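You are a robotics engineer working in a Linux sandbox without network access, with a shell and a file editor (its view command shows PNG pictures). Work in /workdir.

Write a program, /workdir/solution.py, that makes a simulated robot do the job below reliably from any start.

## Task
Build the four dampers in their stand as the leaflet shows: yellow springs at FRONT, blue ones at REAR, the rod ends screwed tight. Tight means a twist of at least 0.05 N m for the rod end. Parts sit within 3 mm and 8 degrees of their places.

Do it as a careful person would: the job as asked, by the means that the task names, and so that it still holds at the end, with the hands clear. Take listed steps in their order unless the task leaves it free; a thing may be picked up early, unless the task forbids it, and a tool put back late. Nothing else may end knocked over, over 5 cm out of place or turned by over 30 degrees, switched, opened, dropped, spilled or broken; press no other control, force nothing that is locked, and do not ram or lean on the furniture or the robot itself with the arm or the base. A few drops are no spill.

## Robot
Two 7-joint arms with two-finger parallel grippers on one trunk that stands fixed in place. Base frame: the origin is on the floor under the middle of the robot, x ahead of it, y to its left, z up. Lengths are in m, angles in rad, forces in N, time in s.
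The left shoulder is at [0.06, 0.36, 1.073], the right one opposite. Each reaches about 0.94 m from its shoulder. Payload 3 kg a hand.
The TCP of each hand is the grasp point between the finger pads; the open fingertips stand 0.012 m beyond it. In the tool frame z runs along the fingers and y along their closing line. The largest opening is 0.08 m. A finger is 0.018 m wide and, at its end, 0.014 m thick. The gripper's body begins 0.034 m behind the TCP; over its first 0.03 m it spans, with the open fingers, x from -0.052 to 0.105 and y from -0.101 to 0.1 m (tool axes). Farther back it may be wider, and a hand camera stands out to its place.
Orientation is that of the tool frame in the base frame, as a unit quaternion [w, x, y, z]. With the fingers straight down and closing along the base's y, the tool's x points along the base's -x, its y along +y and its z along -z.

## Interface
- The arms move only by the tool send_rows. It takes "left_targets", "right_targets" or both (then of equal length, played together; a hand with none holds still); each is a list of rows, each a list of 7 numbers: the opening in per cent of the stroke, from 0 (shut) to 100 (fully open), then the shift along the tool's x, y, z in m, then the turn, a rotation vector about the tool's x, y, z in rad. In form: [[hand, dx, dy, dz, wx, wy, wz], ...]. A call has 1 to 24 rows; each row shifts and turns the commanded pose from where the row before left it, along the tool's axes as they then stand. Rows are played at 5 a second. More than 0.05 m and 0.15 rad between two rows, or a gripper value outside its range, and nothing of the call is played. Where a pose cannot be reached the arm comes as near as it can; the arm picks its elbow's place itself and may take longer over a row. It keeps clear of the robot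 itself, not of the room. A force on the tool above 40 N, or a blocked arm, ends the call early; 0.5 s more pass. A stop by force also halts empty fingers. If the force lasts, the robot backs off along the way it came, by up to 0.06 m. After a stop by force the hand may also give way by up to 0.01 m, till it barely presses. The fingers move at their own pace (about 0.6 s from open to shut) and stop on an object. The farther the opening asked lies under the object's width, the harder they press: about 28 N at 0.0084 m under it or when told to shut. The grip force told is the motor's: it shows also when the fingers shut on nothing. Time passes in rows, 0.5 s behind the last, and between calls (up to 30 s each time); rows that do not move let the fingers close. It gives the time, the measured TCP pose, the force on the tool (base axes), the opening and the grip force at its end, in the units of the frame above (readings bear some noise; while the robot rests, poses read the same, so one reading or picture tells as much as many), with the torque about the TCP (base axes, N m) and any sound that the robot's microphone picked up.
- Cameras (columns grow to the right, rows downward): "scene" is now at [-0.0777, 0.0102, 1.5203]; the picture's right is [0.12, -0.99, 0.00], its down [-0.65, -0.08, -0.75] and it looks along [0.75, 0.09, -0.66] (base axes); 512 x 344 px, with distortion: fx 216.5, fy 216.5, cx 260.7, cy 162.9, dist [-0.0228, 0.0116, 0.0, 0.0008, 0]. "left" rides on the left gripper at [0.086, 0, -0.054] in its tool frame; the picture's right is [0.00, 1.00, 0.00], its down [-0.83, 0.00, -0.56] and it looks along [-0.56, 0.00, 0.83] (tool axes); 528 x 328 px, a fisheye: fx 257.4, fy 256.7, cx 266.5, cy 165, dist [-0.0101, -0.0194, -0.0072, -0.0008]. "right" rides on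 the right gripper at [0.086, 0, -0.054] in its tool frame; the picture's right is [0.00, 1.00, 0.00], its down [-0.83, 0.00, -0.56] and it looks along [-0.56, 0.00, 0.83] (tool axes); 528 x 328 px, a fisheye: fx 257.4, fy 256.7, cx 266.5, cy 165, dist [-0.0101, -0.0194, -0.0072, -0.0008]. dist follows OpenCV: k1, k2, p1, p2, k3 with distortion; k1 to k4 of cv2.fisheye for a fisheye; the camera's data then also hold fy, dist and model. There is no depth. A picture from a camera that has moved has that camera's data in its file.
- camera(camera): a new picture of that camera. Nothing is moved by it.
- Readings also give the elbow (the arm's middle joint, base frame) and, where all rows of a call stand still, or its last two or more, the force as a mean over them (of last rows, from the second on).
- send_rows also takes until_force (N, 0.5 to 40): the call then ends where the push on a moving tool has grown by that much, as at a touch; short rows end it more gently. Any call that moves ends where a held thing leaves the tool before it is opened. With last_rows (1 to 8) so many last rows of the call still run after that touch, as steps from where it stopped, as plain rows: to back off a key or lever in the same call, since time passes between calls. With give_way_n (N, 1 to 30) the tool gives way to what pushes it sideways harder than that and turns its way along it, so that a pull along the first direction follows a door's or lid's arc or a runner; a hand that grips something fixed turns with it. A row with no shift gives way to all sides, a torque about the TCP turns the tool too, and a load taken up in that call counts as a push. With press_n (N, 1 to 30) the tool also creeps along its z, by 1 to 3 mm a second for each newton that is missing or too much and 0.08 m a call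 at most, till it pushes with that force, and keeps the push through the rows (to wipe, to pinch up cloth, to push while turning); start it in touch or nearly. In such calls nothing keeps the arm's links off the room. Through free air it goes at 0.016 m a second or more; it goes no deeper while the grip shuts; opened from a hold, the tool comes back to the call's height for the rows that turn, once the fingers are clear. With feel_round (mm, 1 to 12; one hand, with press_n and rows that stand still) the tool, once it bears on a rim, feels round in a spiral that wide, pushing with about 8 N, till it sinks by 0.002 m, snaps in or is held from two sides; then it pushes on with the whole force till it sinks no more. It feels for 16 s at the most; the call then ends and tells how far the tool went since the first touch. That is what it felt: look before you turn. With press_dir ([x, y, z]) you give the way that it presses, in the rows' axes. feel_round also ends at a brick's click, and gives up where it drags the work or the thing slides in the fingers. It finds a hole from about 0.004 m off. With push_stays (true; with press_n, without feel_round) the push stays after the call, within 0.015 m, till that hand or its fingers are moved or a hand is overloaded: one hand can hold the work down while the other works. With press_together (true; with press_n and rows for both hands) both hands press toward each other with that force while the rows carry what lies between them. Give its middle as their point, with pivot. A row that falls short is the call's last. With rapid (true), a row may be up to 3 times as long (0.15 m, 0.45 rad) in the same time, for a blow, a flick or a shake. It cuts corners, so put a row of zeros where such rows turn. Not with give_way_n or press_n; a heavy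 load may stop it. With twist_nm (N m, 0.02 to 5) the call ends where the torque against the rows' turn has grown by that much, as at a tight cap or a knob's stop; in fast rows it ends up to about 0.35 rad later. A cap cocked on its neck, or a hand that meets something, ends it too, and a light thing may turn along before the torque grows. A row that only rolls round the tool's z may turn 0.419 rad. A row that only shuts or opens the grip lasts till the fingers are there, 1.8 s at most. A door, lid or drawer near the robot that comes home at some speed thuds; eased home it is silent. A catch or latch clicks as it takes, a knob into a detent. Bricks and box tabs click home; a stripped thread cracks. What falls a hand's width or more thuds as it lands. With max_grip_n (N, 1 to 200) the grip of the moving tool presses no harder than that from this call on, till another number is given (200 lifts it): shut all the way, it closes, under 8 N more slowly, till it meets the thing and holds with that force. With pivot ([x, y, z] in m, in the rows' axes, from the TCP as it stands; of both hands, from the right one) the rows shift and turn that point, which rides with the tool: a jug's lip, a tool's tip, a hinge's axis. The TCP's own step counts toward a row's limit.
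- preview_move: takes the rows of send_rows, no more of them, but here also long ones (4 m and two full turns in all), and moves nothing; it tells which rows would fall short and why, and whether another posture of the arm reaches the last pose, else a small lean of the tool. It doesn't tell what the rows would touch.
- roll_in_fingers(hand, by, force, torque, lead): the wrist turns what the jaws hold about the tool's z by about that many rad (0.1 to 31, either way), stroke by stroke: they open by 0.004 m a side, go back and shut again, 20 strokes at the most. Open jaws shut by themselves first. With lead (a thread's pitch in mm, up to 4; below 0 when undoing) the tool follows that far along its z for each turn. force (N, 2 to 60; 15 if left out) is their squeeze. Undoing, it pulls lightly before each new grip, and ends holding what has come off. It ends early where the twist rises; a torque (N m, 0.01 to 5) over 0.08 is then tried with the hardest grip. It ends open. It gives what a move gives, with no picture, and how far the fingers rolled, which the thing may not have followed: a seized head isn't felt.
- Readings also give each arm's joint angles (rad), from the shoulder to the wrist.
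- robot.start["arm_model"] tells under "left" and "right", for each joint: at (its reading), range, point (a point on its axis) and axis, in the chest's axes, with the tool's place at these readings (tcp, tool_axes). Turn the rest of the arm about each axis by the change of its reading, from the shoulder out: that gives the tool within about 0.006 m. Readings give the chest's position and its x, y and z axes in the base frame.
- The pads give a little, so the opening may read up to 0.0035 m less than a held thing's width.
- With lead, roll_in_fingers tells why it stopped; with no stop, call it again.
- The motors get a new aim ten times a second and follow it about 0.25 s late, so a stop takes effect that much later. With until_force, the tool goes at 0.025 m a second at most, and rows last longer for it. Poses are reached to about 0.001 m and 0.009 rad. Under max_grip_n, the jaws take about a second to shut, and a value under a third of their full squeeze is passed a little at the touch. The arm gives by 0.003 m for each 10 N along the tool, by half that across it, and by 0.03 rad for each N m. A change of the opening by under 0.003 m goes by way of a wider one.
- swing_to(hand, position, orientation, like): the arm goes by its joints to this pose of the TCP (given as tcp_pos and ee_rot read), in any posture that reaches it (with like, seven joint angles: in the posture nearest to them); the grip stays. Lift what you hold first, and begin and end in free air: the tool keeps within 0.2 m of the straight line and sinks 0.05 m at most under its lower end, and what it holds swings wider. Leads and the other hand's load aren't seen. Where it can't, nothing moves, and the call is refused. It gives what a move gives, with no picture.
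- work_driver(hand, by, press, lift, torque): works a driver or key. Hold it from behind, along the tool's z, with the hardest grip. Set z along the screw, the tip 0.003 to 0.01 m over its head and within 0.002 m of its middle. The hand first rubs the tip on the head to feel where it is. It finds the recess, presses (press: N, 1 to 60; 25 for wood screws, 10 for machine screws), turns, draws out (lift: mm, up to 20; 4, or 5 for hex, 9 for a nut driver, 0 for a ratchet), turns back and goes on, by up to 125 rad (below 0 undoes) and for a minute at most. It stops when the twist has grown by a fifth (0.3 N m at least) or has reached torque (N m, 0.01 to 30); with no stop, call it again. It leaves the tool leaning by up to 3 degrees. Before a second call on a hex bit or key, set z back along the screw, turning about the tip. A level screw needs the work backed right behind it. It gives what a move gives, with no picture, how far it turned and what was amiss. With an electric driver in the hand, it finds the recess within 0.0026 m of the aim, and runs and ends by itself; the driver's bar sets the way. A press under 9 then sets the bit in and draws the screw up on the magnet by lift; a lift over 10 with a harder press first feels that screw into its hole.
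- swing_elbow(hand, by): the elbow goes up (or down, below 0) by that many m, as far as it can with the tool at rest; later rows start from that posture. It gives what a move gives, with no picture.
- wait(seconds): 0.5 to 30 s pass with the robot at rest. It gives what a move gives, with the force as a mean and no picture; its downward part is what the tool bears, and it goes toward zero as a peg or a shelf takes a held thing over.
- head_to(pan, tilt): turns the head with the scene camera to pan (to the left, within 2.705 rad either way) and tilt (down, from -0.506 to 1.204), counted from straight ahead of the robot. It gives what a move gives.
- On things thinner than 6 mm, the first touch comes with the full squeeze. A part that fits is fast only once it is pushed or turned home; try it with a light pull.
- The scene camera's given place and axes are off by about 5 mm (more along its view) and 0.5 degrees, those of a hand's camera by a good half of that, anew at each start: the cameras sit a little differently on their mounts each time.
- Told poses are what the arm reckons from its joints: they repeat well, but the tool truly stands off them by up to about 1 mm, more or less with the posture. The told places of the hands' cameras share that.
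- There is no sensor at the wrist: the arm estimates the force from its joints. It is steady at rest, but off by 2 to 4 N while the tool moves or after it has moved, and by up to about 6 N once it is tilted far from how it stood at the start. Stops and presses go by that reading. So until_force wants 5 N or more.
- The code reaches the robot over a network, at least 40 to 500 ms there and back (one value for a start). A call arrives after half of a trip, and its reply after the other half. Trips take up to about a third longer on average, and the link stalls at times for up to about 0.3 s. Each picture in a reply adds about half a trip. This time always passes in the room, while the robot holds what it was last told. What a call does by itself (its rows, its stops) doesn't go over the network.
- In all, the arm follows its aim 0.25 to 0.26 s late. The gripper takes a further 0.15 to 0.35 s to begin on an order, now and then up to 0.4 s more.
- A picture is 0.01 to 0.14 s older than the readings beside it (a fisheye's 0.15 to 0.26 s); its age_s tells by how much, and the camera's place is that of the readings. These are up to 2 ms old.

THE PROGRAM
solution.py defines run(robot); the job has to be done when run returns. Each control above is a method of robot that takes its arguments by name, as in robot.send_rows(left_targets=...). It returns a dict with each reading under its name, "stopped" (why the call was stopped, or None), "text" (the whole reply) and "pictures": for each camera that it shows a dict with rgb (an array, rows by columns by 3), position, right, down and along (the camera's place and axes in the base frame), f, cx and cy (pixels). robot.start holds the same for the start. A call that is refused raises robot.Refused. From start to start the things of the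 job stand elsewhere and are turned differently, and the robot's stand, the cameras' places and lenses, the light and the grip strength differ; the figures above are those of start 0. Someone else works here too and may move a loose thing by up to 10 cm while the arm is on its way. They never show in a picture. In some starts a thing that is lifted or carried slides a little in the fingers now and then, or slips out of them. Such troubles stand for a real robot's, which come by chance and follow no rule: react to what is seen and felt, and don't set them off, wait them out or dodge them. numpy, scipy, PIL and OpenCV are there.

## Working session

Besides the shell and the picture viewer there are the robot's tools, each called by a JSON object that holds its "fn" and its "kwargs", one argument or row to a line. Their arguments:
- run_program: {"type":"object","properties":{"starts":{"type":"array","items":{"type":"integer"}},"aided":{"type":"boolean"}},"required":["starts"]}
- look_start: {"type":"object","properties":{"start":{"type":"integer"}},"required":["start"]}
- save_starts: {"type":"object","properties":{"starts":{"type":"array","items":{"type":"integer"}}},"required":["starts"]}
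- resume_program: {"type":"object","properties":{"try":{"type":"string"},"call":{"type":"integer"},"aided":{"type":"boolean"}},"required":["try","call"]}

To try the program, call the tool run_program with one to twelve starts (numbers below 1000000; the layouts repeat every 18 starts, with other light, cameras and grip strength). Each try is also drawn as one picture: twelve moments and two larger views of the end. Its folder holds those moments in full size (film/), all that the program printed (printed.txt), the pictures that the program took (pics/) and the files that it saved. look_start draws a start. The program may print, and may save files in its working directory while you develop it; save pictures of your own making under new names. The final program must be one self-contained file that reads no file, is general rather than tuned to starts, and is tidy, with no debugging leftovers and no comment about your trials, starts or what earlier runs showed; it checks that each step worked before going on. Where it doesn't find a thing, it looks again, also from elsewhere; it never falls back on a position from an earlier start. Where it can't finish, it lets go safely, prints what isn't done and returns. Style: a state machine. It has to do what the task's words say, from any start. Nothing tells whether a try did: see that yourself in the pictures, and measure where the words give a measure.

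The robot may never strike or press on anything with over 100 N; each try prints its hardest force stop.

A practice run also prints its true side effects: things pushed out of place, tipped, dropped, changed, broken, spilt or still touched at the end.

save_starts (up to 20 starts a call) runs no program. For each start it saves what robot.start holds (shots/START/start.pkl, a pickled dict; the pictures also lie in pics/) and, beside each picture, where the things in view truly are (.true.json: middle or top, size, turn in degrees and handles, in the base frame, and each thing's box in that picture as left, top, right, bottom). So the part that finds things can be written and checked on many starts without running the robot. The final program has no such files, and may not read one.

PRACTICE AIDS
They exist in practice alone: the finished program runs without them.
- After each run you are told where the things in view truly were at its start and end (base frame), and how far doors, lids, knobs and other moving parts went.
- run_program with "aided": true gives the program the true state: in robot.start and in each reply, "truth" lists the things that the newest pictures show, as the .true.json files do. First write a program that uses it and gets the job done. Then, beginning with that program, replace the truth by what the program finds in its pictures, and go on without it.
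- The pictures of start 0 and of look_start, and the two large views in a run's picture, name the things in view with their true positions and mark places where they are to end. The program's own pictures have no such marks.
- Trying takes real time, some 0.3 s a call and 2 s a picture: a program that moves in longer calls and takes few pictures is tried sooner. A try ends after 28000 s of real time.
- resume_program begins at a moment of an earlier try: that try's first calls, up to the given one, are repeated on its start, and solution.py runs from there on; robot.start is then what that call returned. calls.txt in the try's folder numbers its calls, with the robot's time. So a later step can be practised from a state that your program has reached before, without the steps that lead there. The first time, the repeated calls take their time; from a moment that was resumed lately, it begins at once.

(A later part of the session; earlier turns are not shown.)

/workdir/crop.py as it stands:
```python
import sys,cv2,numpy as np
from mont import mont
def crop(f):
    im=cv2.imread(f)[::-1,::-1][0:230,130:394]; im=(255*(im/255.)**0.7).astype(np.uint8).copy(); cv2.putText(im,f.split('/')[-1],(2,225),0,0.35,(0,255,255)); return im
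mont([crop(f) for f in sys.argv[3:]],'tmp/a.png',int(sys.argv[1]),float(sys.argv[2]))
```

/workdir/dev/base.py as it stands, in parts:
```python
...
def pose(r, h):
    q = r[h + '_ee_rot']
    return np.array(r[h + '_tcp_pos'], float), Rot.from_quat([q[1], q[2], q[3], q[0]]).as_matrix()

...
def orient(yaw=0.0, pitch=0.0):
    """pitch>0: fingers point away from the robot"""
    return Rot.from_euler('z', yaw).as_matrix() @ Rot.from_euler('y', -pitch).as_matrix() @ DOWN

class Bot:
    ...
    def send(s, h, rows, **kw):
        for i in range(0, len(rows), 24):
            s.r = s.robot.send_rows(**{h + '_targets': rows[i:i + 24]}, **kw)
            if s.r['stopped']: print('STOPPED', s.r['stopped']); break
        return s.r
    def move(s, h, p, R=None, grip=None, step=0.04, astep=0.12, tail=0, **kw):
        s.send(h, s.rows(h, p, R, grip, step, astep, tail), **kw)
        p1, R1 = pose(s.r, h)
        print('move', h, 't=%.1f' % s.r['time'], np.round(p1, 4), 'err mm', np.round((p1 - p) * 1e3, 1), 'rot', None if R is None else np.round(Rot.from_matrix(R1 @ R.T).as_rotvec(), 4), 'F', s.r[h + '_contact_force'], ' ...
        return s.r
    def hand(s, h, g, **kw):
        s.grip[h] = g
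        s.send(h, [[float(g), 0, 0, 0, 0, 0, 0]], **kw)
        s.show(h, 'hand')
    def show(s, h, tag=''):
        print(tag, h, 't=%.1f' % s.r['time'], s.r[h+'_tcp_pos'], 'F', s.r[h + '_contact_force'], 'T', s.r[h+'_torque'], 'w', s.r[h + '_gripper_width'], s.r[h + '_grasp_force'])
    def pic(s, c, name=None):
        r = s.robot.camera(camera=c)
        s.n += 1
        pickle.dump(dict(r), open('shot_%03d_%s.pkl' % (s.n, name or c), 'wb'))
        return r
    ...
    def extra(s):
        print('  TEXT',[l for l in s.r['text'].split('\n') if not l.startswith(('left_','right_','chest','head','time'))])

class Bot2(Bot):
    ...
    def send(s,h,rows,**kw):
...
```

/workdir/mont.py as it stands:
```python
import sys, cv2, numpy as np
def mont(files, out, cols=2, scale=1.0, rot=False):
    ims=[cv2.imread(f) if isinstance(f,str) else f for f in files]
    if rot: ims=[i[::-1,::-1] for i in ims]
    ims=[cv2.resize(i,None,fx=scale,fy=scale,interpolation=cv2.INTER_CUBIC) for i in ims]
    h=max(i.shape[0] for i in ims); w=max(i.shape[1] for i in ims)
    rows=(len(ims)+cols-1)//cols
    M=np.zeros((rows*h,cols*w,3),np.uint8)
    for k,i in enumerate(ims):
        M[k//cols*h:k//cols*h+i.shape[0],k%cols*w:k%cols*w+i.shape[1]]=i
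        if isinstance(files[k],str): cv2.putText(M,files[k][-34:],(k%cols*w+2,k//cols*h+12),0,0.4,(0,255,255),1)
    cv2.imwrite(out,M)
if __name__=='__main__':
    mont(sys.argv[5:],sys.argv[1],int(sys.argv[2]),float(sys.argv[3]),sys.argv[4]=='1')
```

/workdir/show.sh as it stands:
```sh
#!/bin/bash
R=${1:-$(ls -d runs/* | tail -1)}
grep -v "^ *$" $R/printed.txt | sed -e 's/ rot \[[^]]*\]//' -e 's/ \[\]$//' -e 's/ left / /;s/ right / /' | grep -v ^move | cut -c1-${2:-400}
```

{"fn": "resume_program", "kwargs": {
  "try": "008_start0",
  "call": 261,
  "aided": true
}}

```text
start 0: the program ran to its end; ended at 444 s after 29 calls; force stops 0; side effects: none; picture: runs/009_start0/film.png
truly, at the start (base frame, m): damper body middle [0.791, 0.429, 0.793], turned -97.0 degrees; damper spring middle [0.643, 0.36, 0.778], turned -71.0 degrees; spring cup middle [0.78, -0.146, 0.758], turned -112.0 degrees; damper body middle [0.786, 0.385, 0.793], turned -97.0 degrees; damper spring middle [0.672, 0.277, 0.778], turned -71.0 degrees; spring cup middle [0.764, -0.187, 0.758], turned -112.0 degrees; damper body middle [0.781, 0.341, 0.793], turned -97.0 degrees; damper spring middle [0.686, 0.236, 0.778], turned -71.0 degrees; spring cup middle [0.747, -0.227, 0.758], turned -112.0 degrees; damper body middle [0.776, 0.298, 0.793], turned -97.0 degrees; damper spring middle [0.658, 0.319, 0.778], turned -71.0 degrees; spring cup middle [0.73, -0.268, 0.758], turned -112.0 degrees; rod end middle [0.74, -0.129, 0.765], turned -112.0 degrees; rod end middle [0.723, -0.17, 0.765], turned -112.0 degrees; rod end middle [0.706, -0.211, 0.765], turned -112.0 degrees; rod end middle [0.689, -0.251, 0.765], turned -112.0 degrees
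truly, at the end (base frame, m): damper body middle [0.791, 0.429, 0.793], turned -97.0 degrees; damper spring middle [0.643, 0.36, 0.778], turned -71.0 degrees; spring cup middle [0.766, -0.049, 0.832], turned -96.0 degrees; damper body middle [0.786, 0.385, 0.793], turned -97.0 degrees; damper spring middle [0.765, 0.12, 0.804], turned -90.0 degrees; spring cup middle [0.765, 0.119, 0.832], turned -59.0 degrees; damper body middle [0.765, 0.119, 0.797], turned -90.0 degrees; damper spring middle [0.766, -0.05, 0.804], turned -122.0 degrees; spring cup middle [0.746, -0.227, 0.758], turned -112.0 degrees; damper body middle [0.765, -0.049, 0.797], turned -95.0 degrees; damper spring middle [0.658, 0.319, 0.778], turned -71.0 degrees; spring cup middle [0.73, -0.268, 0.758], turned -112.0 degrees; rod end middle [0.765, -0.049, 0.856], turned -158.0 degrees; rod end middle [0.722, -0.17, 0.765], turned -112.0 degrees; rod end middle [0.705, -0.211, 0.765], turned -112.0 degrees; rod end middle [0.765, 0.119, 0.856], turned -146.0 degrees
```

```bash
cd /workdir; ./show.sh
```

```text
hand t=407.9 [0.7661, -0.0488, 0.8631] F [0.6, 0.3, 0.8] T [-0.16, -0.02, 0.07] w 0.0189 0.1
open t=409.7 [0.7661, -0.0488, 0.8631] F [0.6, 0.2, 0.7] T [-0.11, -0.06, 0.09] w 0.0189 0.0
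hand t=412.5 [0.7654, -0.0489, 0.8591] F [0.9, 0.5, -1.1] T [-0.08, 0.11, -0.08] w 0.009 15.9
STOPPED stopped in row 3 (right hand): the torque grew by the amount asked; the commanded pose is now the measured one
turned 0 -0.475 t=415.5 [0.7655, -0.0493, 0.859] F [1.4, 0.1, -1.0] T [-0.12, 0.24, 0.08] w 0.009 16.2
  TRUTH ('rod end', [0.765, -0.049, 0.856], -125.0, 0, [0.843, 0.869])
 more -0.428 t=417.7 [0.7655, -0.0494, 0.859] F [2.1, -1.1, -0.5] T [0.11, 0.19, 0.11] w 0.009 16.0
 more -0.384 t=419.5 [0.7655, -0.0492, 0.859] F [0.9, -0.4, -0.9] T [-0.06, 0.11, -0.03] w 0.009 16.1
 more -0.337 t=421.3 [0.7655, -0.0492, 0.859] F [0.9, -0.1, -1.9] T [0.1, 0.03, 0.12] w 0.009 16.1
 more -0.291 t=423.0 [0.7655, -0.0493, 0.859] F [0.5, -0.3, -0.4] T [0.02, 0.05, 0.08] w 0.009 15.8
  TRUTH ('rod end', [0.765, -0.049, 0.856], -136.0, 0, [0.843, 0.869])
  TRUTH ('damper body', [0.765, -0.049, 0.798], -95.0, 0, [0.749, 0.846])
 more -0.246 t=425.7 [0.7655, -0.0494, 0.859] F [0.9, 0.4, -1.2] T [-0.2, 0.24, 0.03] w 0.009 16.1
 more -0.195 t=427.5 [0.7654, -0.0494, 0.8589] F [0.7, 0.8, -1.7] T [0.02, -0.03, 0.05] w 0.009 16.0
 more -0.155 t=429.3 [0.7654, -0.0494, 0.8589] F [0.6, 0.3, -1.3] T [-0.04, 0.04, 0.12] w 0.009 16.2
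 more -0.103 t=431.1 [0.7654, -0.0494, 0.8589] F [0.7, 0.9, -2.0] T [-0.16, 0.14, 0.03] w 0.009 16.4
  TRUTH ('rod end', [0.765, -0.049, 0.856], -147.0, 0, [0.843, 0.869])
  TRUTH ('damper body', [0.765, -0.049, 0.798], -96.0, 0, [0.749, 0.846])
 more -0.059 t=433.7 [0.7654, -0.0495, 0.8589] F [-0.4, 1.3, -1.7] T [-0.1, -0.01, -0.07] w 0.009 15.7
 more -0.014 t=435.5 [0.7654, -0.0495, 0.8589] F [1.2, 1.2, -1.0] T [-0.29, 0.23, 0.23] w 0.009 16.0
 more 0.033 t=437.2 [0.7654, -0.0495, 0.8589] F [0.7, 1.0, -0.7] T [-0.13, 0.03, 0.04] w 0.009 16.7
 more 0.079 t=439.1 [0.7654, -0.0496, 0.8589] F [0.9, 1.0, -1.2] T [-0.28, 0.19, -0.01] w 0.009 15.7
  TRUTH ('rod end', [0.765, -0.05, 0.856], -158.0, 0, [0.843, 0.869])
  TRUTH ('damper body', [0.765, -0.049, 0.798], -95.0, 0, [0.749, 0.846])
hand t=441.3 [0.7654, -0.0496, 0.8589] F [0.7, 0.7, -1.4] T [-0.26, 0.09, 0.02] w 0.0192 0.1
open t=443.2 [0.7654, -0.0496, 0.8589] F [0.7, 0.9, -1.5] T [-0.3, 0.11, 0.05] w 0.0192 0.1
  TRUTH ('rod end', [0.765, -0.049, 0.856], -158.0, 0, [0.843, 0.868])
  TRUTH ('damper body', [0.765, -0.049, 0.797], -95.0, 0, [0.749, 0.846])
```

```bash
cd /workdir; cat > dev/e7.py <<'E'
def run(robot):
    b = Bot2(robot)
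    h='right'
    S=np.array([0.7657,-0.0489]); z=0.8625; yaw0=1.19
    def tr():
        r=b.pic(h)
        print('     ',[(t['name'][-4:],t['yaw'],t['tilt'],t['foot_top_z'][0]) for t in r['truth'] if np.linalg.norm(np.array(t['centre'][:2])-S)<0.04])
    b.hand(h,24); b.move(h,[*S,z+0.01],orient(yaw0,0)); b.move(h,[*S,z+0.005],orient(yaw0,0))
    for i in range(15):
        b.move(h,[*S,z],orient(yaw0,0)); b.hand(h,0,max_grip_n=8)
        if i<9:
            b.send(h,[[0.,0,0,0.0001*(k%3==0),0,0,np.pi/12] for k in range(12)]); b.show(h,'turned %d'%i)
        else:
            for j in range(4):
                b.send(h,[[0.,0,0,0.0001*(k%3==0),0,0,np.pi/12] for k in range(3)]+[[0.]*7]*3); b.show(h,'  part %d %d'%(i,j)); tr()
                if 'sound' in b.r['text']: b.extra()
        z=max(z-0.00035,0.8585)
        b.hand(h,24)
        b.send(h,[[24.,0,0,0,0,0,-np.pi/8]]*8)
    print(' '*3000)
E
cat dev/base.py dev/e7.py > solution.py
```

```text
(no output)
```

{"fn": "resume_program", "kwargs": {
  "try": "008_start0",
  "call": 261,
  "aided": true
}}

```text
start 0: the program ran to its end; ended at 599 s after 120 calls; force stops 0; side effects: none; picture: runs/010_start0/film.png
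truly, at the start (base frame, m): damper body middle [0.791, 0.429, 0.793], turned -97.0 degrees; damper spring middle [0.643, 0.36, 0.778], turned -71.0 degrees; spring cup middle [0.78, -0.146, 0.758], turned -112.0 degrees; damper body middle [0.786, 0.385, 0.793], turned -97.0 degrees; damper spring middle [0.672, 0.277, 0.778], turned -71.0 degrees; spring cup middle [0.764, -0.187, 0.758], turned -112.0 degrees; damper body middle [0.781, 0.341, 0.793], turned -97.0 degrees; damper spring middle [0.686, 0.236, 0.778], turned -71.0 degrees; spring cup middle [0.747, -0.227, 0.758], turned -112.0 degrees; damper body middle [0.776, 0.298, 0.793], turned -97.0 degrees; damper spring middle [0.658, 0.319, 0.778], turned -71.0 degrees; spring cup middle [0.73, -0.268, 0.758], turned -112.0 degrees; rod end middle [0.74, -0.129, 0.765], turned -112.0 degrees; rod end middle [0.723, -0.17, 0.765], turned -112.0 degrees; rod end middle [0.706, -0.211, 0.765], turned -112.0 degrees; rod end middle [0.689, -0.251, 0.765], turned -112.0 degrees
truly, at the end (base frame, m): damper body middle [0.791, 0.429, 0.793], turned -97.0 degrees; damper spring middle [0.643, 0.36, 0.778], turned -71.0 degrees; spring cup middle [0.792, -0.052, 0.832], turned -93.0 degrees; damper body middle [0.786, 0.385, 0.793], turned -97.0 degrees; damper spring middle [0.765, 0.12, 0.804], turned -90.0 degrees; spring cup middle [0.765, 0.119, 0.832], turned -59.0 degrees; damper body middle [0.765, 0.119, 0.797], turned -90.0 degrees; damper spring middle [0.783, -0.052, 0.805], turned -104.0 degrees; spring cup middle [0.746, -0.227, 0.758], turned -112.0 degrees; damper body middle [0.78, -0.051, 0.799], turned -90.0 degrees; damper spring middle [0.658, 0.319, 0.778], turned -71.0 degrees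; spring cup middle [0.73, -0.268, 0.758], turned -112.0 degrees; rod end middle [0.799, -0.053, 0.854], turned 75.0 degrees; rod end middle [0.722, -0.17, 0.765], turned -112.0 degrees; rod end middle [0.705, -0.211, 0.765], turned -112.0 degrees; rod end middle [0.765, 0.119, 0.856], turned -146.0 degrees
```

```bash
cd /workdir; ./show.sh | grep -v "^hand.*w 0.01[89]" | awk 'NR>14' | sed 's/ F \[[^]]*\]//'
```

```text
hand t=483.8 [0.7658, -0.0488, 0.8602] T [-0.08, 0.12, 0.02] w 0.0 16.6
turned 7 t=487.0 [0.7658, -0.0487, 0.8593] T [-0.17, 0.21, 0.03] w 0.0 16.3
hand t=493.6 [0.7661, -0.0492, 0.8592] T [-0.01, 0.06, 0.15] w 0.0 17.4
turned 8 t=496.8 [0.7662, -0.0481, 0.8585] T [0.04, 0.18, -0.03] w 0.0 17.5
hand t=503.4 [0.7657, -0.0492, 0.8588] T [-0.18, 0.22, -0.03] w 0.0 18.9
  part 9 0 t=505.3 [0.7657, -0.0496, 0.859] T [-0.28, 0.13, 0.07] w 0.0 18.1
      [(' cup', -93.0, 20, 0.821), ('ring', -104.0, 20, 0.776), ('body', -90.0, 20, 0.749), (' end', 75.0, 20, 0.84)]
  part 9 1 t=507.7 [0.7658, -0.0497, 0.8591] T [-0.05, 0.16, 0.27] w 0.0 18.0
      [(' cup', -93.0, 20, 0.821), ('ring', -104.0, 20, 0.776), ('body', -90.0, 20, 0.749), (' end', 75.0, 20, 0.84)]
  part 9 2 t=510.1 [0.7653, -0.0493, 0.8588] T [-0.1, 0.14, 0.07] w 0.0 18.0
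      [(' cup', -93.0, 20, 0.821), ('ring', -104.0, 20, 0.776), ('body', -90.0, 20, 0.749), (' end', 75.0, 20, 0.84)]
  part 9 3 t=512.5 [0.7663, -0.0494, 0.8587] T [-0.11, 0.16, 0.03] w 0.0 17.9
      [(' cup', -93.0, 20, 0.821), ('ring', -104.0, 20, 0.776), ('body', -90.0, 20, 0.749), (' end', 75.0, 20, 0.84)]
hand t=519.3 [0.7655, -0.0491, 0.8584] T [-0.05, 0.15, 0.0] w 0.0 16.5
  part 10 0 t=521.2 [0.7659, -0.0486, 0.8588] T [-0.27, 0.09, 0.17] w 0.0 16.3
      [(' cup', -93.0, 20, 0.821), ('ring', -104.0, 20, 0.776), ('body', -90.0, 20, 0.749), (' end', 75.0, 20, 0.84)]
  part 10 1 t=523.6 [0.7657, -0.049, 0.8586] T [-0.12, -0.09, 0.14] w 0.0 16.5
      [(' cup', -93.0, 20, 0.821), ('ring', -104.0, 20, 0.776), ('body', -90.0, 20, 0.749), (' end', 75.0, 20, 0.84)]
  part 10 2 t=526.1 [0.7658, -0.0491, 0.8586] T [-0.04, -0.06, -0.01] w 0.0 15.9
      [(' cup', -93.0, 20, 0.821), ('ring', -104.0, 20, 0.776), ('body', -90.0, 20, 0.749), (' end', 75.0, 20, 0.84)]
  part 10 3 t=528.5 [0.7655, -0.0491, 0.8585] T [-0.27, 0.21, -0.12] w 0.0 16.1
      [(' cup', -93.0, 20, 0.821), ('ring', -104.0, 20, 0.776), ('body', -90.0, 20, 0.749), (' end', 75.0, 20, 0.84)]
hand t=535.6 [0.7657, -0.049, 0.8586] T [-0.11, -0.08, -0.23] w 0.0 17.2
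  part 11 0 t=537.6 [0.766, -0.0486, 0.8577] T [-0.18, -0.07, -0.08] w 0.0 16.9
      [(' cup', -93.0, 20, 0.821), ('ring', -104.0, 20, 0.776), ('body', -90.0, 20, 0.749), (' end', 75.0, 20, 0.84)]
  part 11 1 t=540.0 [0.7657, -0.0495, 0.858] T [-0.16, 0.04, 0.06] w 0.0 17.2
      [(' cup', -93.0, 20, 0.821), ('ring', -104.0, 20, 0.776), ('body', -90.0, 20, 0.749), (' end', 75.0, 20, 0.84)]
  part 11 2 t=542.5 [0.7651, -0.0489, 0.858] T [-0.23, 0.16, 0.16] w 0.0 16.6
      [(' cup', -93.0, 20, 0.821), ('ring', -104.0, 20, 0.776), ('body', -90.0, 20, 0.749), (' end', 75.0, 20, 0.84)]
  part 11 3 t=545.0 [0.7653, -0.0493, 0.8577] T [-0.22, 0.05, 0.09] w 0.0 17.3
      [(' cup', -93.0, 20, 0.821), ('ring', -104.0, 20, 0.776), ('body', -90.0, 20, 0.749), (' end', 75.0, 20, 0.84)]
hand t=552.5 [0.7659, -0.0491, 0.858] T [-0.32, 0.02, 0.03] w 0.0 16.6
  part 12 0 t=554.5 [0.766, -0.0494, 0.8584] T [-0.03, 0.18, 0.16] w 0.0 16.2
      [(' cup', -93.0, 20, 0.821), ('ring', -104.0, 20, 0.776), ('body', -90.0, 20, 0.749), (' end', 75.0, 20, 0.84)]
  part 12 1 t=556.8 [0.7658, -0.0486, 0.858] T [-0.09, 0.05, 0.03] w 0.0 16.8
      [(' cup', -93.0, 20, 0.821), ('ring', -104.0, 20, 0.776), ('body', -90.0, 20, 0.749), (' end', 75.0, 20, 0.84)]
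  part 12 2 t=559.2 [0.7657, -0.0491, 0.8582] T [-0.12, 0.15, 0.05] w 0.0 16.6
      [(' cup', -93.0, 20, 0.821), ('ring', -104.0, 20, 0.776), ('body', -90.0, 20, 0.749), (' end', 75.0, 20, 0.84)]
  part 12 3 t=561.7 [0.7656, -0.049, 0.8574] T [-0.05, 0.08, 0.21] w 0.0 16.5
      [(' cup', -93.0, 20, 0.821), ('ring', -104.0, 20, 0.776), ('body', -90.0, 20, 0.749), (' end', 75.0, 20, 0.84)]
hand t=569.0 [0.7658, -0.0492, 0.8579] T [-0.11, -0.13, -0.02] w 0.0 16.6
  part 13 0 t=571.0 [0.766, -0.0487, 0.8584] T [-0.05, -0.05, -0.02] w 0.0 16.2
      [(' cup', -93.0, 20, 0.821), ('ring', -104.0, 20, 0.776), ('body', -90.0, 20, 0.749), (' end', 75.0, 20, 0.84)]
  part 13 1 t=573.4 [0.7658, -0.0489, 0.8578] T [-0.19, 0.3, -0.08] w 0.0 16.5
      [(' cup', -93.0, 20, 0.821), ('ring', -104.0, 20, 0.776), ('body', -90.0, 20, 0.749), (' end', 75.0, 20, 0.84)]
  part 13 2 t=575.8 [0.7655, -0.0489, 0.858] T [-0.17, 0.12, -0.18] w 0.0 16.2
      [(' cup', -93.0, 20, 0.821), ('ring', -104.0, 20, 0.776), ('body', -90.0, 20, 0.749), (' end', 75.0, 20, 0.84)]
  part 13 3 t=578.3 [0.7656, -0.0485, 0.8575] T [0.01, 0.05, 0.33] w 0.0 16.2
      [(' cup', -93.0, 20, 0.821), ('ring', -104.0, 20, 0.776), ('body', -90.0, 20, 0.749), (' end', 75.0, 20, 0.84)]
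hand t=585.0 [0.7655, -0.0494, 0.8578] T [-0.19, 0.08, -0.03] w 0.0 16.0
  part 14 0 t=587.1 [0.7657, -0.049, 0.8575] T [-0.3, 0.17, -0.01] w 0.0 16.6
      [(' cup', -93.0, 20, 0.821), ('ring', -104.0, 20, 0.776), ('body', -90.0, 20, 0.749), (' end', 75.0, 20, 0.84)]
  part 14 1 t=589.4 [0.7654, -0.049, 0.8576] T [0.11, 0.21, 0.09] w 0.0 16.1
      [(' cup', -93.0, 20, 0.821), ('ring', -104.0, 20, 0.776), ('body', -90.0, 20, 0.749), (' end', 75.0, 20, 0.84)]
  part 14 2 t=591.9 [0.7657, -0.049, 0.8574] T [-0.05, -0.07, -0.04] w 0.0 15.7
      [(' cup', -93.0, 20, 0.821), ('ring', -104.0, 20, 0.776), ('body', -90.0, 20, 0.749), (' end', 75.0, 20, 0.84)]
  part 14 3 t=594.2 [0.7656, -0.0489, 0.8578] T [-0.23, -0.17, 0.12] w 0.0 17.0
      [(' cup', -93.0, 20, 0.821), ('ring', -104.0, 20, 0.776), ('body', -90.0, 20, 0.749), (' end', 75.0, 20, 0.84)]
```

```bash
cd /workdir; ./show.sh | head -22; python3 crop.py 2 1.6 $(ls runs/010_start0/pics/*_right.png | sed -n '2p;3p')
```

```text
hand t=407.9 [0.7661, -0.0488, 0.8631] F [0.6, 0.3, 0.8] T [-0.16, -0.02, 0.07] w 0.0189 0.1
hand t=412.9 [0.7656, -0.0489, 0.8616] F [0.3, -0.1, -1.0] T [-0.06, 0.02, 0.1] w 0.009 16.2
turned 0 t=416.4 [0.7658, -0.0494, 0.8614] F [1.3, -1.0, 1.2] T [0.09, 0.19, -0.07] w 0.009 15.8
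hand t=417.7 [0.7655, -0.0489, 0.8614] F [2.1, -0.7, -0.5] T [0.07, 0.25, 0.13] w 0.0189 0.1
hand t=423.1 [0.7656, -0.0486, 0.8611] F [0.8, 0.1, -1.5] T [0.09, -0.08, 0.07] w 0.0 16.7
turned 1 t=426.3 [0.7652, -0.0487, 0.8602] F [1.0, 1.2, -0.6] T [-0.17, 0.14, 0.13] w 0.0 16.5
hand t=427.7 [0.7651, -0.0484, 0.8605] F [0.5, 1.3, -1.1] T [-0.12, 0.05, 0.14] w 0.0189 0.1
hand t=433.0 [0.7657, -0.0486, 0.8615] F [0.6, 1.3, -2.0] T [-0.15, 0.18, -0.09] w 0.0 18.8
turned 2 t=436.2 [0.7651, -0.0482, 0.8613] F [0.6, 0.2, -0.4] T [0.02, -0.1, 0.02] w 0.0 17.7
hand t=437.7 [0.7653, -0.0486, 0.861] F [0.9, 0.3, -0.6] T [-0.11, 0.14, 0.07] w 0.0189 0.1
hand t=443.4 [0.7657, -0.0489, 0.861] F [0.6, -0.1, -2.1] T [-0.14, 0.03, 0.18] w 0.0 17.0
turned 3 t=446.6 [0.7659, -0.0487, 0.86] F [1.6, 0.6, -1.5] T [-0.17, 0.13, 0.23] w 0.0 16.2
hand t=448.0 [0.7662, -0.0492, 0.8607] F [1.2, 0.9, -1.5] T [-0.18, 0.14, 0.03] w 0.0189 0.1
hand t=453.2 [0.7658, -0.049, 0.8603] F [0.2, -0.2, -0.3] T [-0.05, 0.09, -0.04] w 0.0 16.7
turned 4 t=456.4 [0.766, -0.0498, 0.8602] F [0.5, -0.5, -1.7] T [0.04, -0.16, 0.0] w 0.0 16.8
hand t=457.8 [0.766, -0.0494, 0.8605] F [0.6, -0.1, -1.8] T [-0.03, 0.02, 0.01] w 0.0189 0.1
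hand t=463.2 [0.766, -0.0493, 0.8606] F [0.7, 0.7, -1.3] T [-0.05, -0.05, 0.19] w 0.0 16.7
turned 5 t=466.4 [0.7661, -0.0488, 0.8606] F [0.8, 0.6, 0.0] T [-0.1, -0.03, 0.0] w 0.0 15.9
hand t=467.9 [0.766, -0.0487, 0.8599] F [0.3, 0.3, 0.0] T [-0.12, -0.11, 0.21] w 0.0189 0.0
hand t=473.7 [0.766, -0.0488, 0.8601] F [0.0, -0.3, -1.4] T [0.0, 0.03, -0.07] w 0.0 16.9
turned 6 t=476.9 [0.766, -0.0493, 0.86] F [2.4, 1.2, -0.4] T [-0.05, 0.19, -0.1] w 0.0 16.5
hand t=478.3 [0.7659, -0.0491, 0.8601] F [2.5, 1.2, -1.0] T [-0.43, 0.38, -0.18] w 0.0189 0.1
```

View /workdir/tmp/a.png

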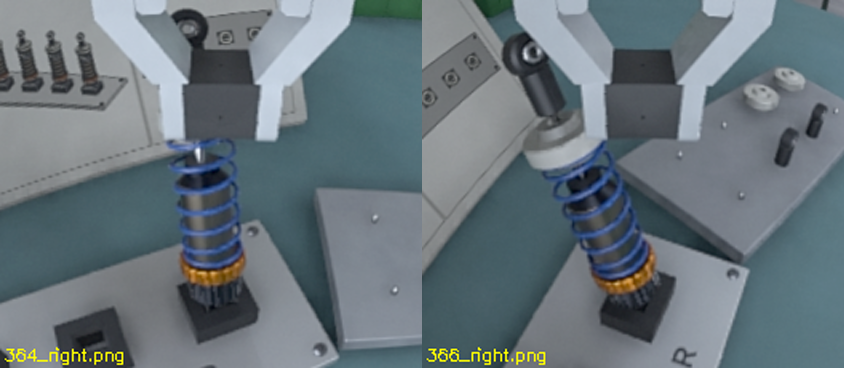

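```bash
cd /workdir; cat > dev/e7.py <<'E'
def run(robot):
    b = Bot2(robot)
    h='right'
    S=np.array([0.7657,-0.0489]); z=0.8625; yaw0=1.19
    def tr(tag,pic=True):
        f=lambda r:[(t['name'][-4:],t['centre'][:2],t['yaw'],t['tilt'],t['foot_top_z'][0]) for t in r['truth'] if np.linalg.norm(np.array(t['centre'][:2])-S)<0.04 and t['name'][-3:] in('ody','end')]
        a=f(b.r); c=f(b.pic(h))
        print(tag,b.r['right_tcp_pos'],b.r['right_gripper_width'],b.r['right_grasp_force'],c,a==c)
    b.hand(h,24); b.move(h,[*S,z+0.01],orient(yaw0,0)); b.move(h,[*S,z+0.005],orient(yaw0,0))
    for i in range(2):
        b.move(h,[*S,z],orient(yaw0,0)); tr('pre'); b.hand(h,0,max_grip_n=8); tr('shut')
        b.send(h,[[0.,0,0,0.0001*(k%3==0),0,0,np.pi/12] for k in range(12)]); tr('turned')
        b.hand(h,24); tr('open')
        b.r=robot.wait(seconds=2); tr('wait')
        for k in range(4 if i==0 else 1):
            b.send(h,[[24.,0,0,0,0,0,-np.pi/8]]*(2 if i==0 else 8)); tr('back')
    print(' '*3000)
E
cat dev/base.py dev/e7.py > solution.py
```

```text
(no output)
```

{"fn": "resume_program", "kwargs": {
  "try": "008_start0",
  "call": 261,
  "aided": true
}}

```text
start 0: the program ran to its end; ended at 444 s after 33 calls; force stops 0; side effects: none; picture: runs/011_start0/film.png
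truly, at the start (base frame, m): damper body middle [0.791, 0.429, 0.793], turned -97.0 degrees; damper spring middle [0.643, 0.36, 0.778], turned -71.0 degrees; spring cup middle [0.78, -0.146, 0.758], turned -112.0 degrees; damper body middle [0.786, 0.385, 0.793], turned -97.0 degrees; damper spring middle [0.672, 0.277, 0.778], turned -71.0 degrees; spring cup middle [0.764, -0.187, 0.758], turned -112.0 degrees; damper body middle [0.781, 0.341, 0.793], turned -97.0 degrees; damper spring middle [0.686, 0.236, 0.778], turned -71.0 degrees; spring cup middle [0.747, -0.227, 0.758], turned -112.0 degrees; damper body middle [0.776, 0.298, 0.793], turned -97.0 degrees; damper spring middle [0.658, 0.319, 0.778], turned -71.0 degrees; spring cup middle [0.73, -0.268, 0.758], turned -112.0 degrees; rod end middle [0.74, -0.129, 0.765], turned -112.0 degrees; rod end middle [0.723, -0.17, 0.765], turned -112.0 degrees; rod end middle [0.706, -0.211, 0.765], turned -112.0 degrees; rod end middle [0.689, -0.251, 0.765], turned -112.0 degrees
truly, at the end (base frame, m): damper body middle [0.791, 0.429, 0.793], turned -97.0 degrees; damper spring middle [0.643, 0.36, 0.778], turned -71.0 degrees; spring cup middle [0.763, -0.023, 0.832], turned -110.0 degrees; damper body middle [0.786, 0.385, 0.793], turned -97.0 degrees; damper spring middle [0.765, 0.12, 0.804], turned -90.0 degrees; spring cup middle [0.765, 0.119, 0.832], turned -59.0 degrees; damper body middle [0.765, 0.119, 0.797], turned -90.0 degrees; damper spring middle [0.764, -0.032, 0.805], turned -138.0 degrees; spring cup middle [0.746, -0.227, 0.758], turned -112.0 degrees; damper body middle [0.764, -0.035, 0.799], turned -90.0 degrees; damper spring middle [0.658, 0.319, 0.778], turned -71.0 degrees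; spring cup middle [0.73, -0.268, 0.758], turned -112.0 degrees; rod end middle [0.762, -0.016, 0.854], turned -99.0 degrees; rod end middle [0.722, -0.17, 0.765], turned -112.0 degrees; rod end middle [0.705, -0.211, 0.765], turned -112.0 degrees; rod end middle [0.765, 0.119, 0.856], turned -146.0 degrees
```

```bash
cd /workdir; ./show.sh | grep -v "^hand"
```

```text
pre [0.7656, -0.0489, 0.8618] 0.0189 0.0 [('body', [0.765, -0.049], -90.0, 0, 0.749), (' end', [0.765, -0.049], -111.0, 0, 0.843)] True
shut [0.7655, -0.049, 0.8615] 0.009 15.4 [('body', [0.765, -0.049], -90.0, 0, 0.749), (' end', [0.765, -0.049], -111.0, 0, 0.843)] True
turned [0.7654, -0.0491, 0.8614] 0.009 15.9 [('body', [0.765, -0.048], -95.0, 1, 0.749), (' end', [0.765, -0.047], 70.0, 1, 0.843)] False
open [0.7655, -0.0492, 0.8614] 0.0189 0.1 [('body', [0.765, -0.05], -90.0, 0, 0.749), (' end', [0.765, -0.05], 75.0, 0, 0.843)] True
wait [0.7655, -0.0493, 0.8614] 0.0189 0.0 [('body', [0.765, -0.05], -90.0, 0, 0.749), (' end', [0.765, -0.05], 75.0, 0, 0.843)] True
back [0.7654, -0.0494, 0.8613] 0.0189 0.0 [('body', [0.765, -0.05], -90.0, 0, 0.749), (' end', [0.765, -0.05], 75.0, 0, 0.843)] True
back [0.7657, -0.0486, 0.8607] 0.0189 0.1 [('body', [0.765, -0.05], -90.0, 0, 0.749), (' end', [0.765, -0.05], 75.0, 0, 0.843)] True
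back [0.7655, -0.049, 0.8609] 0.0189 0.1 [('body', [0.765, -0.05], -90.0, 0, 0.749), (' end', [0.765, -0.05], 75.0, 0, 0.843)] True
back [0.7659, -0.0494, 0.8609] 0.0189 0.0 [('body', [0.765, -0.05], -90.0, 0, 0.749), (' end', [0.765, -0.05], 75.0, 0, 0.843)] True
pre [0.7657, -0.0492, 0.8622] 0.0189 0.1 [('body', [0.765, -0.05], -90.0, 0, 0.749), (' end', [0.765, -0.05], 75.0, 0, 0.843)] True
shut [0.7656, -0.0492, 0.8621] 0.009 14.3 [('body', [0.765, -0.05], -90.0, 0, 0.749), (' end', [0.765, -0.05], 75.0, 0, 0.843)] True
turned [0.7656, -0.0489, 0.8621] 0.009 13.9 [('body', [0.765, -0.048], -95.0, 1, 0.749), (' end', [0.766, -0.047], -104.0, 1, 0.842)] True
open [0.7657, -0.049, 0.8621] 0.0189 0.0 [('body', [0.765, -0.035], -90.0, 19, 0.749), (' end', [0.764, -0.017], -99.0, 19, 0.839)] False
wait [0.7657, -0.049, 0.8621] 0.0189 0.2 [('body', [0.765, -0.035], -90.0, 19, 0.749), (' end', [0.764, -0.017], -99.0, 19, 0.839)] True
back [0.7653, -0.0488, 0.8626] 0.0189 0.0 [('body', [0.764, -0.035], -90.0, 19, 0.749), (' end', [0.762, -0.016], -99.0, 19, 0.839)] True
```

```bash
cd /workdir; cat > dev/e7.py <<'E'
def run(robot):
    b = Bot2(robot)
    h='right'
    S=np.array([0.7657,-0.0489]); z=0.8625; yaw0=1.19
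    b.pic(h)
    def st():
        T={t['name'][-3:]:t for t in b.r['truth'] if np.linalg.norm(np.array(t['centre'][:2])-S)<0.045}
        return T['ody'],T['end']
    def tr(tag):
        o,e=st(); print(tag,np.round((np.array(b.r['right_tcp_pos'])-[*S,z])*1e3,1),'w',b.r['right_gripper_width'],'F',b.r['right_contact_force'],'body',o['centre'],o['yaw'],o['tilt'],'end',e['centre'],e['yaw'],e['tilt'])
    def erect():
        o,e=st()
        if o['tilt']<3: return
        d=np.array(e['centre'][:2])-S; yaw=(np.arctan2(d[1],d[0]))%np.pi-np.pi/2
        b.move(h,[*S,z+0.03],pose(b.r,h)[1]); b.move(h,[*S,z+0.03],orient(yaw),grip=100); b.move(h,[*(S+d*0.4),z+0.03]); b.move(h,[*(S+d*0.4),z]); b.move(h,[*S,z],step=0.002)
        b.send(h,[[float(g)]+[0.]*6 for g in np.linspace(95,20,16)]); b.grip[h]=24; tr('  erected'); b.move(h,[*S,z+0.03])
    b.hand(h,24); b.move(h,[*S,z+0.01],orient(yaw0,0))
    for name,dx,dy,dz,turn in [('x2',2,0,0,0),('x-3',-3,0,0,0),('y2',0,2,0,0),('x2 press',2,0,3,0),('press',0,0,3,0),('lift',0,0,-1,0),('twist',0,0,0,0.5),('twist x2',2,0,0,0.5),('twist x-2',-2,0,0,0.5),('twist y2',0,2,0,0.5),('twist lift',0,0,-1,0.5),('twist press',0,0,3,0.5),('twist press x2',2,0,3,0.5)]:
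        yaw=(np.radians(st()[1]['yaw'])+1.0)%np.pi-1.0
        b.move(h,[*S,z+0.02],orient(yaw,0)); b.move(h,[*S,z],orient(yaw,0)); b.hand(h,0,max_grip_n=8)
        b.send(h,[[0.,dx*2e-4,dy*2e-4,dz*2e-4,0,0,turn/5]]*5); tr(name+' yaw %.1f'%(yaw-turn))
        b.hand(h,24); tr('   open'); erect(); b.move(h,[*S,z+0.02])
    print(' '*3000)
E
cat dev/base.py dev/e7.py > solution.py
```

```text
(no output)
```

{"fn": "resume_program", "kwargs": {
  "try": "008_start0",
  "call": 261,
  "aided": true
}}

```text
start 0: the program crashed; ended at 437 s after 20 calls; force stops 0; side effects: none; picture: runs/012_start0/film.png
truly, at the start (base frame, m): damper body middle [0.791, 0.429, 0.793], turned -97.0 degrees; damper spring middle [0.643, 0.36, 0.778], turned -71.0 degrees; spring cup middle [0.78, -0.146, 0.758], turned -112.0 degrees; damper body middle [0.786, 0.385, 0.793], turned -97.0 degrees; damper spring middle [0.672, 0.277, 0.778], turned -71.0 degrees; spring cup middle [0.764, -0.187, 0.758], turned -112.0 degrees; damper body middle [0.781, 0.341, 0.793], turned -97.0 degrees; damper spring middle [0.686, 0.236, 0.778], turned -71.0 degrees; spring cup middle [0.747, -0.227, 0.758], turned -112.0 degrees; damper body middle [0.776, 0.298, 0.793], turned -97.0 degrees; damper spring middle [0.658, 0.319, 0.778], turned -71.0 degrees; spring cup middle [0.73, -0.268, 0.758], turned -112.0 degrees; rod end middle [0.74, -0.129, 0.765], turned -112.0 degrees; rod end middle [0.723, -0.17, 0.765], turned -112.0 degrees; rod end middle [0.706, -0.211, 0.765], turned -112.0 degrees; rod end middle [0.689, -0.251, 0.765], turned -112.0 degrees
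truly, at the end (base frame, m): damper body middle [0.791, 0.429, 0.793], turned -97.0 degrees; damper spring middle [0.643, 0.36, 0.778], turned -71.0 degrees; spring cup middle [0.853, -0.071, 0.761], turned -104.0 degrees; damper body middle [0.786, 0.385, 0.793], turned -97.0 degrees; damper spring middle [0.765, 0.12, 0.804], turned -90.0 degrees; spring cup middle [0.765, 0.119, 0.832], turned -59.0 degrees; damper body middle [0.765, 0.119, 0.797], turned -90.0 degrees; damper spring middle [0.824, -0.063, 0.761], turned -105.0 degrees; spring cup middle [0.746, -0.227, 0.758], turned -112.0 degrees; damper body middle [0.816, -0.061, 0.763], turned -105.0 degrees; damper spring middle [0.658, 0.319, 0.778], turned -71.0 degrees; spring cup middle [0.73, -0.268, 0.758], turned -112.0 degrees; rod end middle [0.872, -0.076, 0.761], turned -105.0 degrees; rod end middle [0.722, -0.17, 0.765], turned -112.0 degrees; rod end middle [0.705, -0.211, 0.765], turned -112.0 degrees; rod end middle [0.765, 0.119, 0.856], turned -146.0 degrees
.0189 0.1 []
move right t=418.2 [ 0.7659 -0.0488  0.8825] err mm [ 0.2  0.1 -0. ] rot [-0.0028  0.0005  0.0042] F [1.2, -0.2, -1.8] T [-0.25, 0.22, -0.16] w 0.0189 0.0 []
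move right t=419.4 [ 0.7658 -0.0487  0.8619] err mm [ 0.1  0.2 -0.6] rot [-0.0028  0.0005  0.0042] F [1.4, 0.9, -1.4] T [-0.18, 0.1, -0.01] w 0.0189 0.1 []
hand right t=421.4 [0.7658, -0.0488, 0.862] F [1.7, 0.8, -1.3] T [-0.02, 0.14, 0.2] w 0.009 14.5
x-3 yaw 1.2 [ 1.6  2.9 -0.2] w 0.009 F [0.6, -0.1, -0.8] body [0.766, -0.048, 0.798] -91.0 1 end [0.767, -0.047, 0.856] -112.0 1
hand right t=424.3 [0.7673, -0.046, 0.8622] F [1.4, 0.3, -1.0] T [-0.18, -0.03, 0.11] w 0.0189 0.1
   open [ 1.6  2.9 -0.3] w 0.0189 F [1.4, 0.3, -1.0] body [0.766, -0.059, 0.799] -90.0 13 end [0.766, -0.072, 0.856] -112.0 13
move right t=425.3 [ 0.7653 -0.0493  0.8909] err mm [-0.4 -0.4 -1.6] rot [0. 0. 0.] F [0.7, 0.6, -1.1] T [-0.17, 0.22, -0.03] w 0.0189 0.1 []
move right t=428.1 [ 0.7659 -0.0487  0.8932] err mm [0.2 0.2 0.7] rot [0.006 0.    0.003] F [1.2, -0.2, -0.9] T [-0.12, 0.25, 0.24] w 0.0795 0.1 []
move right t=429.1 [ 0.7661 -0.0578  0.8925] err mm [ 0.3  0.3 -0. ] rot None F [0.1, 1.5, -0.4] T [-0.17, -0.03, 0.0] w 0.0795 0.1 []
move right t=430.2 [ 0.7657 -0.0582  0.8625] err mm [-0.1 -0.1  0. ] rot None F [1.2, 0.9, -1.5] T [-0.14, 0.08, -0.01] w 0.0795 0.0 []
move right t=432.0 [ 0.7658 -0.0494  0.8624] err mm [ 0.1 -0.5 -0.1] rot None F [1.3, -0.4, -1.6] T [-0.03, 0.2, -0.03] w 0.0795 0.1 []
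Traceback (most recent call last):
  File "solution.py", line 130, in run
    b.hand(h,24); tr('   open'); erect(); b.move(h,[*S,z+0.02])
                                 ~~~~~^^
  File "solution.py", line 124, in erect
    b.send(h,[[float(g)]+[0.]*6 for g in np.linspace(95,20,16)]); b.grip[h]=24; tr('  erected'); b.move(h,[*S,z+0.03])
                                                                                ~~^^^^^^^^^^^^^
  File "solution.py", line 118, in tr
    o,e=st(); print(tag,np.round((np.array(b.r['right_tcp_pos'])-[*S,z])*1e3,1),'w',b.r['right_gripper_width'],'F',b.r['right_contact_force'],'body',o['centre'],o['yaw'],o['tilt'],'end',e['centre'],e['yaw'],e['tilt'])
        ~~^^
  File "solution.py", line 116, in st
    return T['ody'],T['end']
           ~^^^^^^^
KeyError: 'ody'
```

```bash
cd /workdir; ./show.sh | grep -v "^hand"
```

```text
x2 yaw 1.2 [-0.9 -1.9  0.1] w 0.009 F [0.5, 0.7, -1.1] body [0.765, -0.05, 0.798] -91.0 1 end [0.764, -0.051, 0.856] -112.0 1
   open [-0.9 -1.9  0.1] w 0.0189 F [0.7, 0.0, -1.1] body [0.765, -0.05, 0.797] -91.0 0 end [0.765, -0.05, 0.856] -112.0 0
x-3 yaw 1.2 [ 1.6  2.9 -0.2] w 0.009 F [0.6, -0.1, -0.8] body [0.766, -0.048, 0.798] -91.0 1 end [0.767, -0.047, 0.856] -112.0 1
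   open [ 1.6  2.9 -0.3] w 0.0189 F [1.4, 0.3, -1.0] body [0.766, -0.059, 0.799] -90.0 13 end [0.766, -0.072, 0.856] -112.0 13
Traceback (most recent call last):
  File "solution.py", line 130, in run
    b.hand(h,24); tr('   open'); erect(); b.move(h,[*S,z+0.02])
                                 ~~~~~^^
  File "solution.py", line 124, in erect
    b.send(h,[[float(g)]+[0.]*6 for g in np.linspace(95,20,16)]); b.grip[h]=24; tr('  erected'); b.move(h,[*S,z+0.03])
                                                                                ~~^^^^^^^^^^^^^
  File "solution.py", line 118, in tr
    o,e=st(); print(tag,np.round((np.array(b.r['right_tcp_pos'])-[*S,z])*1e3,1),'w',b.r['right_gripper_width'],'F',b.r['right_contact_force'],'body',o['centre'],o['yaw'],o['tilt'],'end',e['centre'],e['yaw'],e['tilt'])
        ~~^^
  File "solution.py", line 116, in st
    return T['ody'],T['end']
           ~^^^^^^^
KeyError: 'ody'
```

```bash
cd /workdir; cat > dev/e7.py <<'E'
def run(robot):
    b = Bot2(robot)
    h='right'
    S=np.array([0.7657,-0.0493]); z=0.8625; yaw0=1.19
    b.pic(h)
    def st():
        T={t['name'][-3:]:t for t in b.r['truth'] if np.linalg.norm(np.array(t['centre'][:2])-S)<0.045}
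        return T['ody'],T['end']
    def tr(tag):
        o,e=st(); print(tag,np.round((np.array(b.r['right_tcp_pos'])-[*S,z])*1e3,1),'w',b.r['right_gripper_width'],b.r['right_grasp_force'],'Fz',b.r['right_contact_force'][2],'Tz',b.r['right_torque'][2],'body',o['centre'],o['yaw'],o['tilt'],'end',e['centre'],e['yaw'],e['tilt'],b.r.get('sound',''))
    b.hand(h,24); b.move(h,[*S,z+0.01],orient(yaw0,0))
    G=11.0
    for i in range(16):
        b.move(h,[*S,z],orient(yaw0,0)); b.hand(h,G,max_grip_n=200)
        if i==0: tr('shut')
        if i<9:
            b.send(h,[[G,0,0,0.0001*(k%3==0),0,0,np.pi/12] for k in range(12)]); tr('turned %d'%i)
        else:
            for j in range(12):
                b.send(h,[[G,0,0,0.0001*(j%3==0),0,0,np.pi/12]])
                if j==11 or b.r['right_gripper_width']>0.0098: tr('  part %d %d'%(i,j))
                if b.r['right_gripper_width']>0.012: break
        if b.r['right_gripper_width']>0.012:
            for k in range(3): b.r=robot.wait(seconds=2); tr('wait')
            b.pic(h); b.hand(h,24)
            for k in range(3): b.r=robot.wait(seconds=2); tr('open')
            b.pic(h); break
        z=max(z-0.00035,0.8585)
        b.hand(h,24)
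        if st()[0]['tilt']>2: tr('TILT'); break
        b.send(h,[[24.,0,0,0,0,0,-np.pi/8]]*8)
    print(' '*3000)
E
cat dev/base.py dev/e7.py > solution.py
```

```text
(no output)
```

{"fn": "resume_program", "kwargs": {
  "try": "008_start0",
  "call": 261,
  "aided": true
}}

```text
start 0: the program ran to its end; ended at 532 s after 79 calls; force stops 0; side effects: sk end0 is still touched; picture: runs/013_start0/film.png
truly, at the start (base frame, m): damper body middle [0.791, 0.429, 0.793], turned -97.0 degrees; damper spring middle [0.643, 0.36, 0.778], turned -71.0 degrees; spring cup middle [0.78, -0.146, 0.758], turned -112.0 degrees; damper body middle [0.786, 0.385, 0.793], turned -97.0 degrees; damper spring middle [0.672, 0.277, 0.778], turned -71.0 degrees; spring cup middle [0.764, -0.187, 0.758], turned -112.0 degrees; damper body middle [0.781, 0.341, 0.793], turned -97.0 degrees; damper spring middle [0.686, 0.236, 0.778], turned -71.0 degrees; spring cup middle [0.747, -0.227, 0.758], turned -112.0 degrees; damper body middle [0.776, 0.298, 0.793], turned -97.0 degrees; damper spring middle [0.658, 0.319, 0.778], turned -71.0 degrees; spring cup middle [0.73, -0.268, 0.758], turned -112.0 degrees; rod end middle [0.74, -0.129, 0.765], turned -112.0 degrees; rod end middle [0.723, -0.17, 0.765], turned -112.0 degrees; rod end middle [0.706, -0.211, 0.765], turned -112.0 degrees; rod end middle [0.689, -0.251, 0.765], turned -112.0 degrees
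truly, at the end (base frame, m): damper body middle [0.791, 0.429, 0.793], turned -97.0 degrees; damper spring middle [0.643, 0.36, 0.778], turned -71.0 degrees; spring cup middle [0.789, -0.057, 0.833], turned -97.0 degrees; damper body middle [0.786, 0.385, 0.793], turned -97.0 degrees; damper spring middle [0.765, 0.12, 0.804], turned -90.0 degrees; spring cup middle [0.765, 0.119, 0.832], turned -59.0 degrees; damper body middle [0.765, 0.119, 0.797], turned -90.0 degrees; damper spring middle [0.78, -0.055, 0.805], turned -120.0 degrees; spring cup middle [0.746, -0.227, 0.758], turned -112.0 degrees; damper body middle [0.778, -0.054, 0.799], turned -91.0 degrees; damper spring middle [0.658, 0.319, 0.778], turned -71.0 degrees; spring cup middle [0.73, -0.268, 0.758], turned -112.0 degrees; rod end middle [0.794, -0.059, 0.852], turned -110.0 degrees; rod end middle [0.722, -0.17, 0.765], turned -112.0 degrees; rod end middle [0.705, -0.211, 0.765], turned -112.0 degrees; rod end middle [0.765, 0.119, 0.856], turned -146.0 degrees
```

```bash
cd /workdir; ./show.sh | grep -v "^hand"
```

```text
STOPPED stopped in row 1 (right hand): the held thing the tool; the commanded pose is now the measured one
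shut [ 0.4  0.2 -1.1] w 0.024 0.0 Fz -1.6 Tz 0.1 body [0.765, -0.049, 0.797] -90.0 0 end [0.765, -0.049, 0.856] -112.0 0 
turned 0 [ 0.2 -0.3 -2.9] w 0.0093 2.4 Fz 0.1 Tz 0.06 body [0.766, -0.049, 0.798] -94.0 1 end [0.766, -0.048, 0.856] 80.0 1 
turned 1 [-0.5  0.6 -1.1] w 0.0093 1.6 Fz -1.6 Tz 0.06 body [0.765, -0.049, 0.798] -96.0 1 end [0.765, -0.048, 0.855] -100.0 1 
turned 2 [-0.2  0.1 -1.1] w 0.0093 1.6 Fz -1.2 Tz -0.1 body [0.765, -0.049, 0.798] -95.0 1 end [0.766, -0.048, 0.855] 80.0 1 
turned 3 [-0.6  0.2 -1. ] w 0.0093 2.1 Fz -1.4 Tz 0.17 body [0.765, -0.049, 0.798] -95.0 1 end [0.765, -0.048, 0.855] -100.0 1 
turned 4 [-0.6 -0.2 -0.9] w 0.0093 2.0 Fz -2.3 Tz -0.01 body [0.765, -0.049, 0.798] -95.0 0 end [0.765, -0.049, 0.854] 79.0 0 
turned 5 [-0.5 -0.3 -0.9] w 0.0093 1.2 Fz -0.6 Tz 0.05 body [0.765, -0.049, 0.798] -95.0 0 end [0.765, -0.048, 0.854] -101.0 0 
turned 6 [-0.2 -0.1 -0.9] w 0.0093 2.1 Fz -0.6 Tz -0.02 body [0.765, -0.049, 0.798] -95.0 0 end [0.765, -0.049, 0.853] 79.0 0 
turned 7 [ 0.  -0.2 -0.9] w 0.0093 1.7 Fz -0.9 Tz 0.1 body [0.765, -0.049, 0.798] -95.0 1 end [0.766, -0.049, 0.853] -101.0 1 
turned 8 [-0.2 -0.1 -0.8] w 0.0093 1.4 Fz -1.2 Tz -0.04 body [0.765, -0.049, 0.798] -95.0 0 end [0.765, -0.049, 0.853] 79.0 0 
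  part 9 11 [-3.6  1.1 -0.5] w 0.0075 0.0 Fz 1.9 Tz 0.01 body [0.766, -0.048, 0.798] -90.0 2 end [0.765, -0.046, 0.853] -109.0 4 
  part 10 11 [-0.2  0.6 -1. ] w 0.009 0.0 Fz -1.3 Tz 0.03 body [0.778, -0.054, 0.8] -91.0 18 end [0.793, -0.059, 0.852] -110.0 18 
TILT [-0.2  0.7 -0.6] w 0.0189 0.0 Fz -1.2 Tz -0.06 body [0.778, -0.054, 0.799] -91.0 18 end [0.794, -0.059, 0.852] -110.0 18 
```

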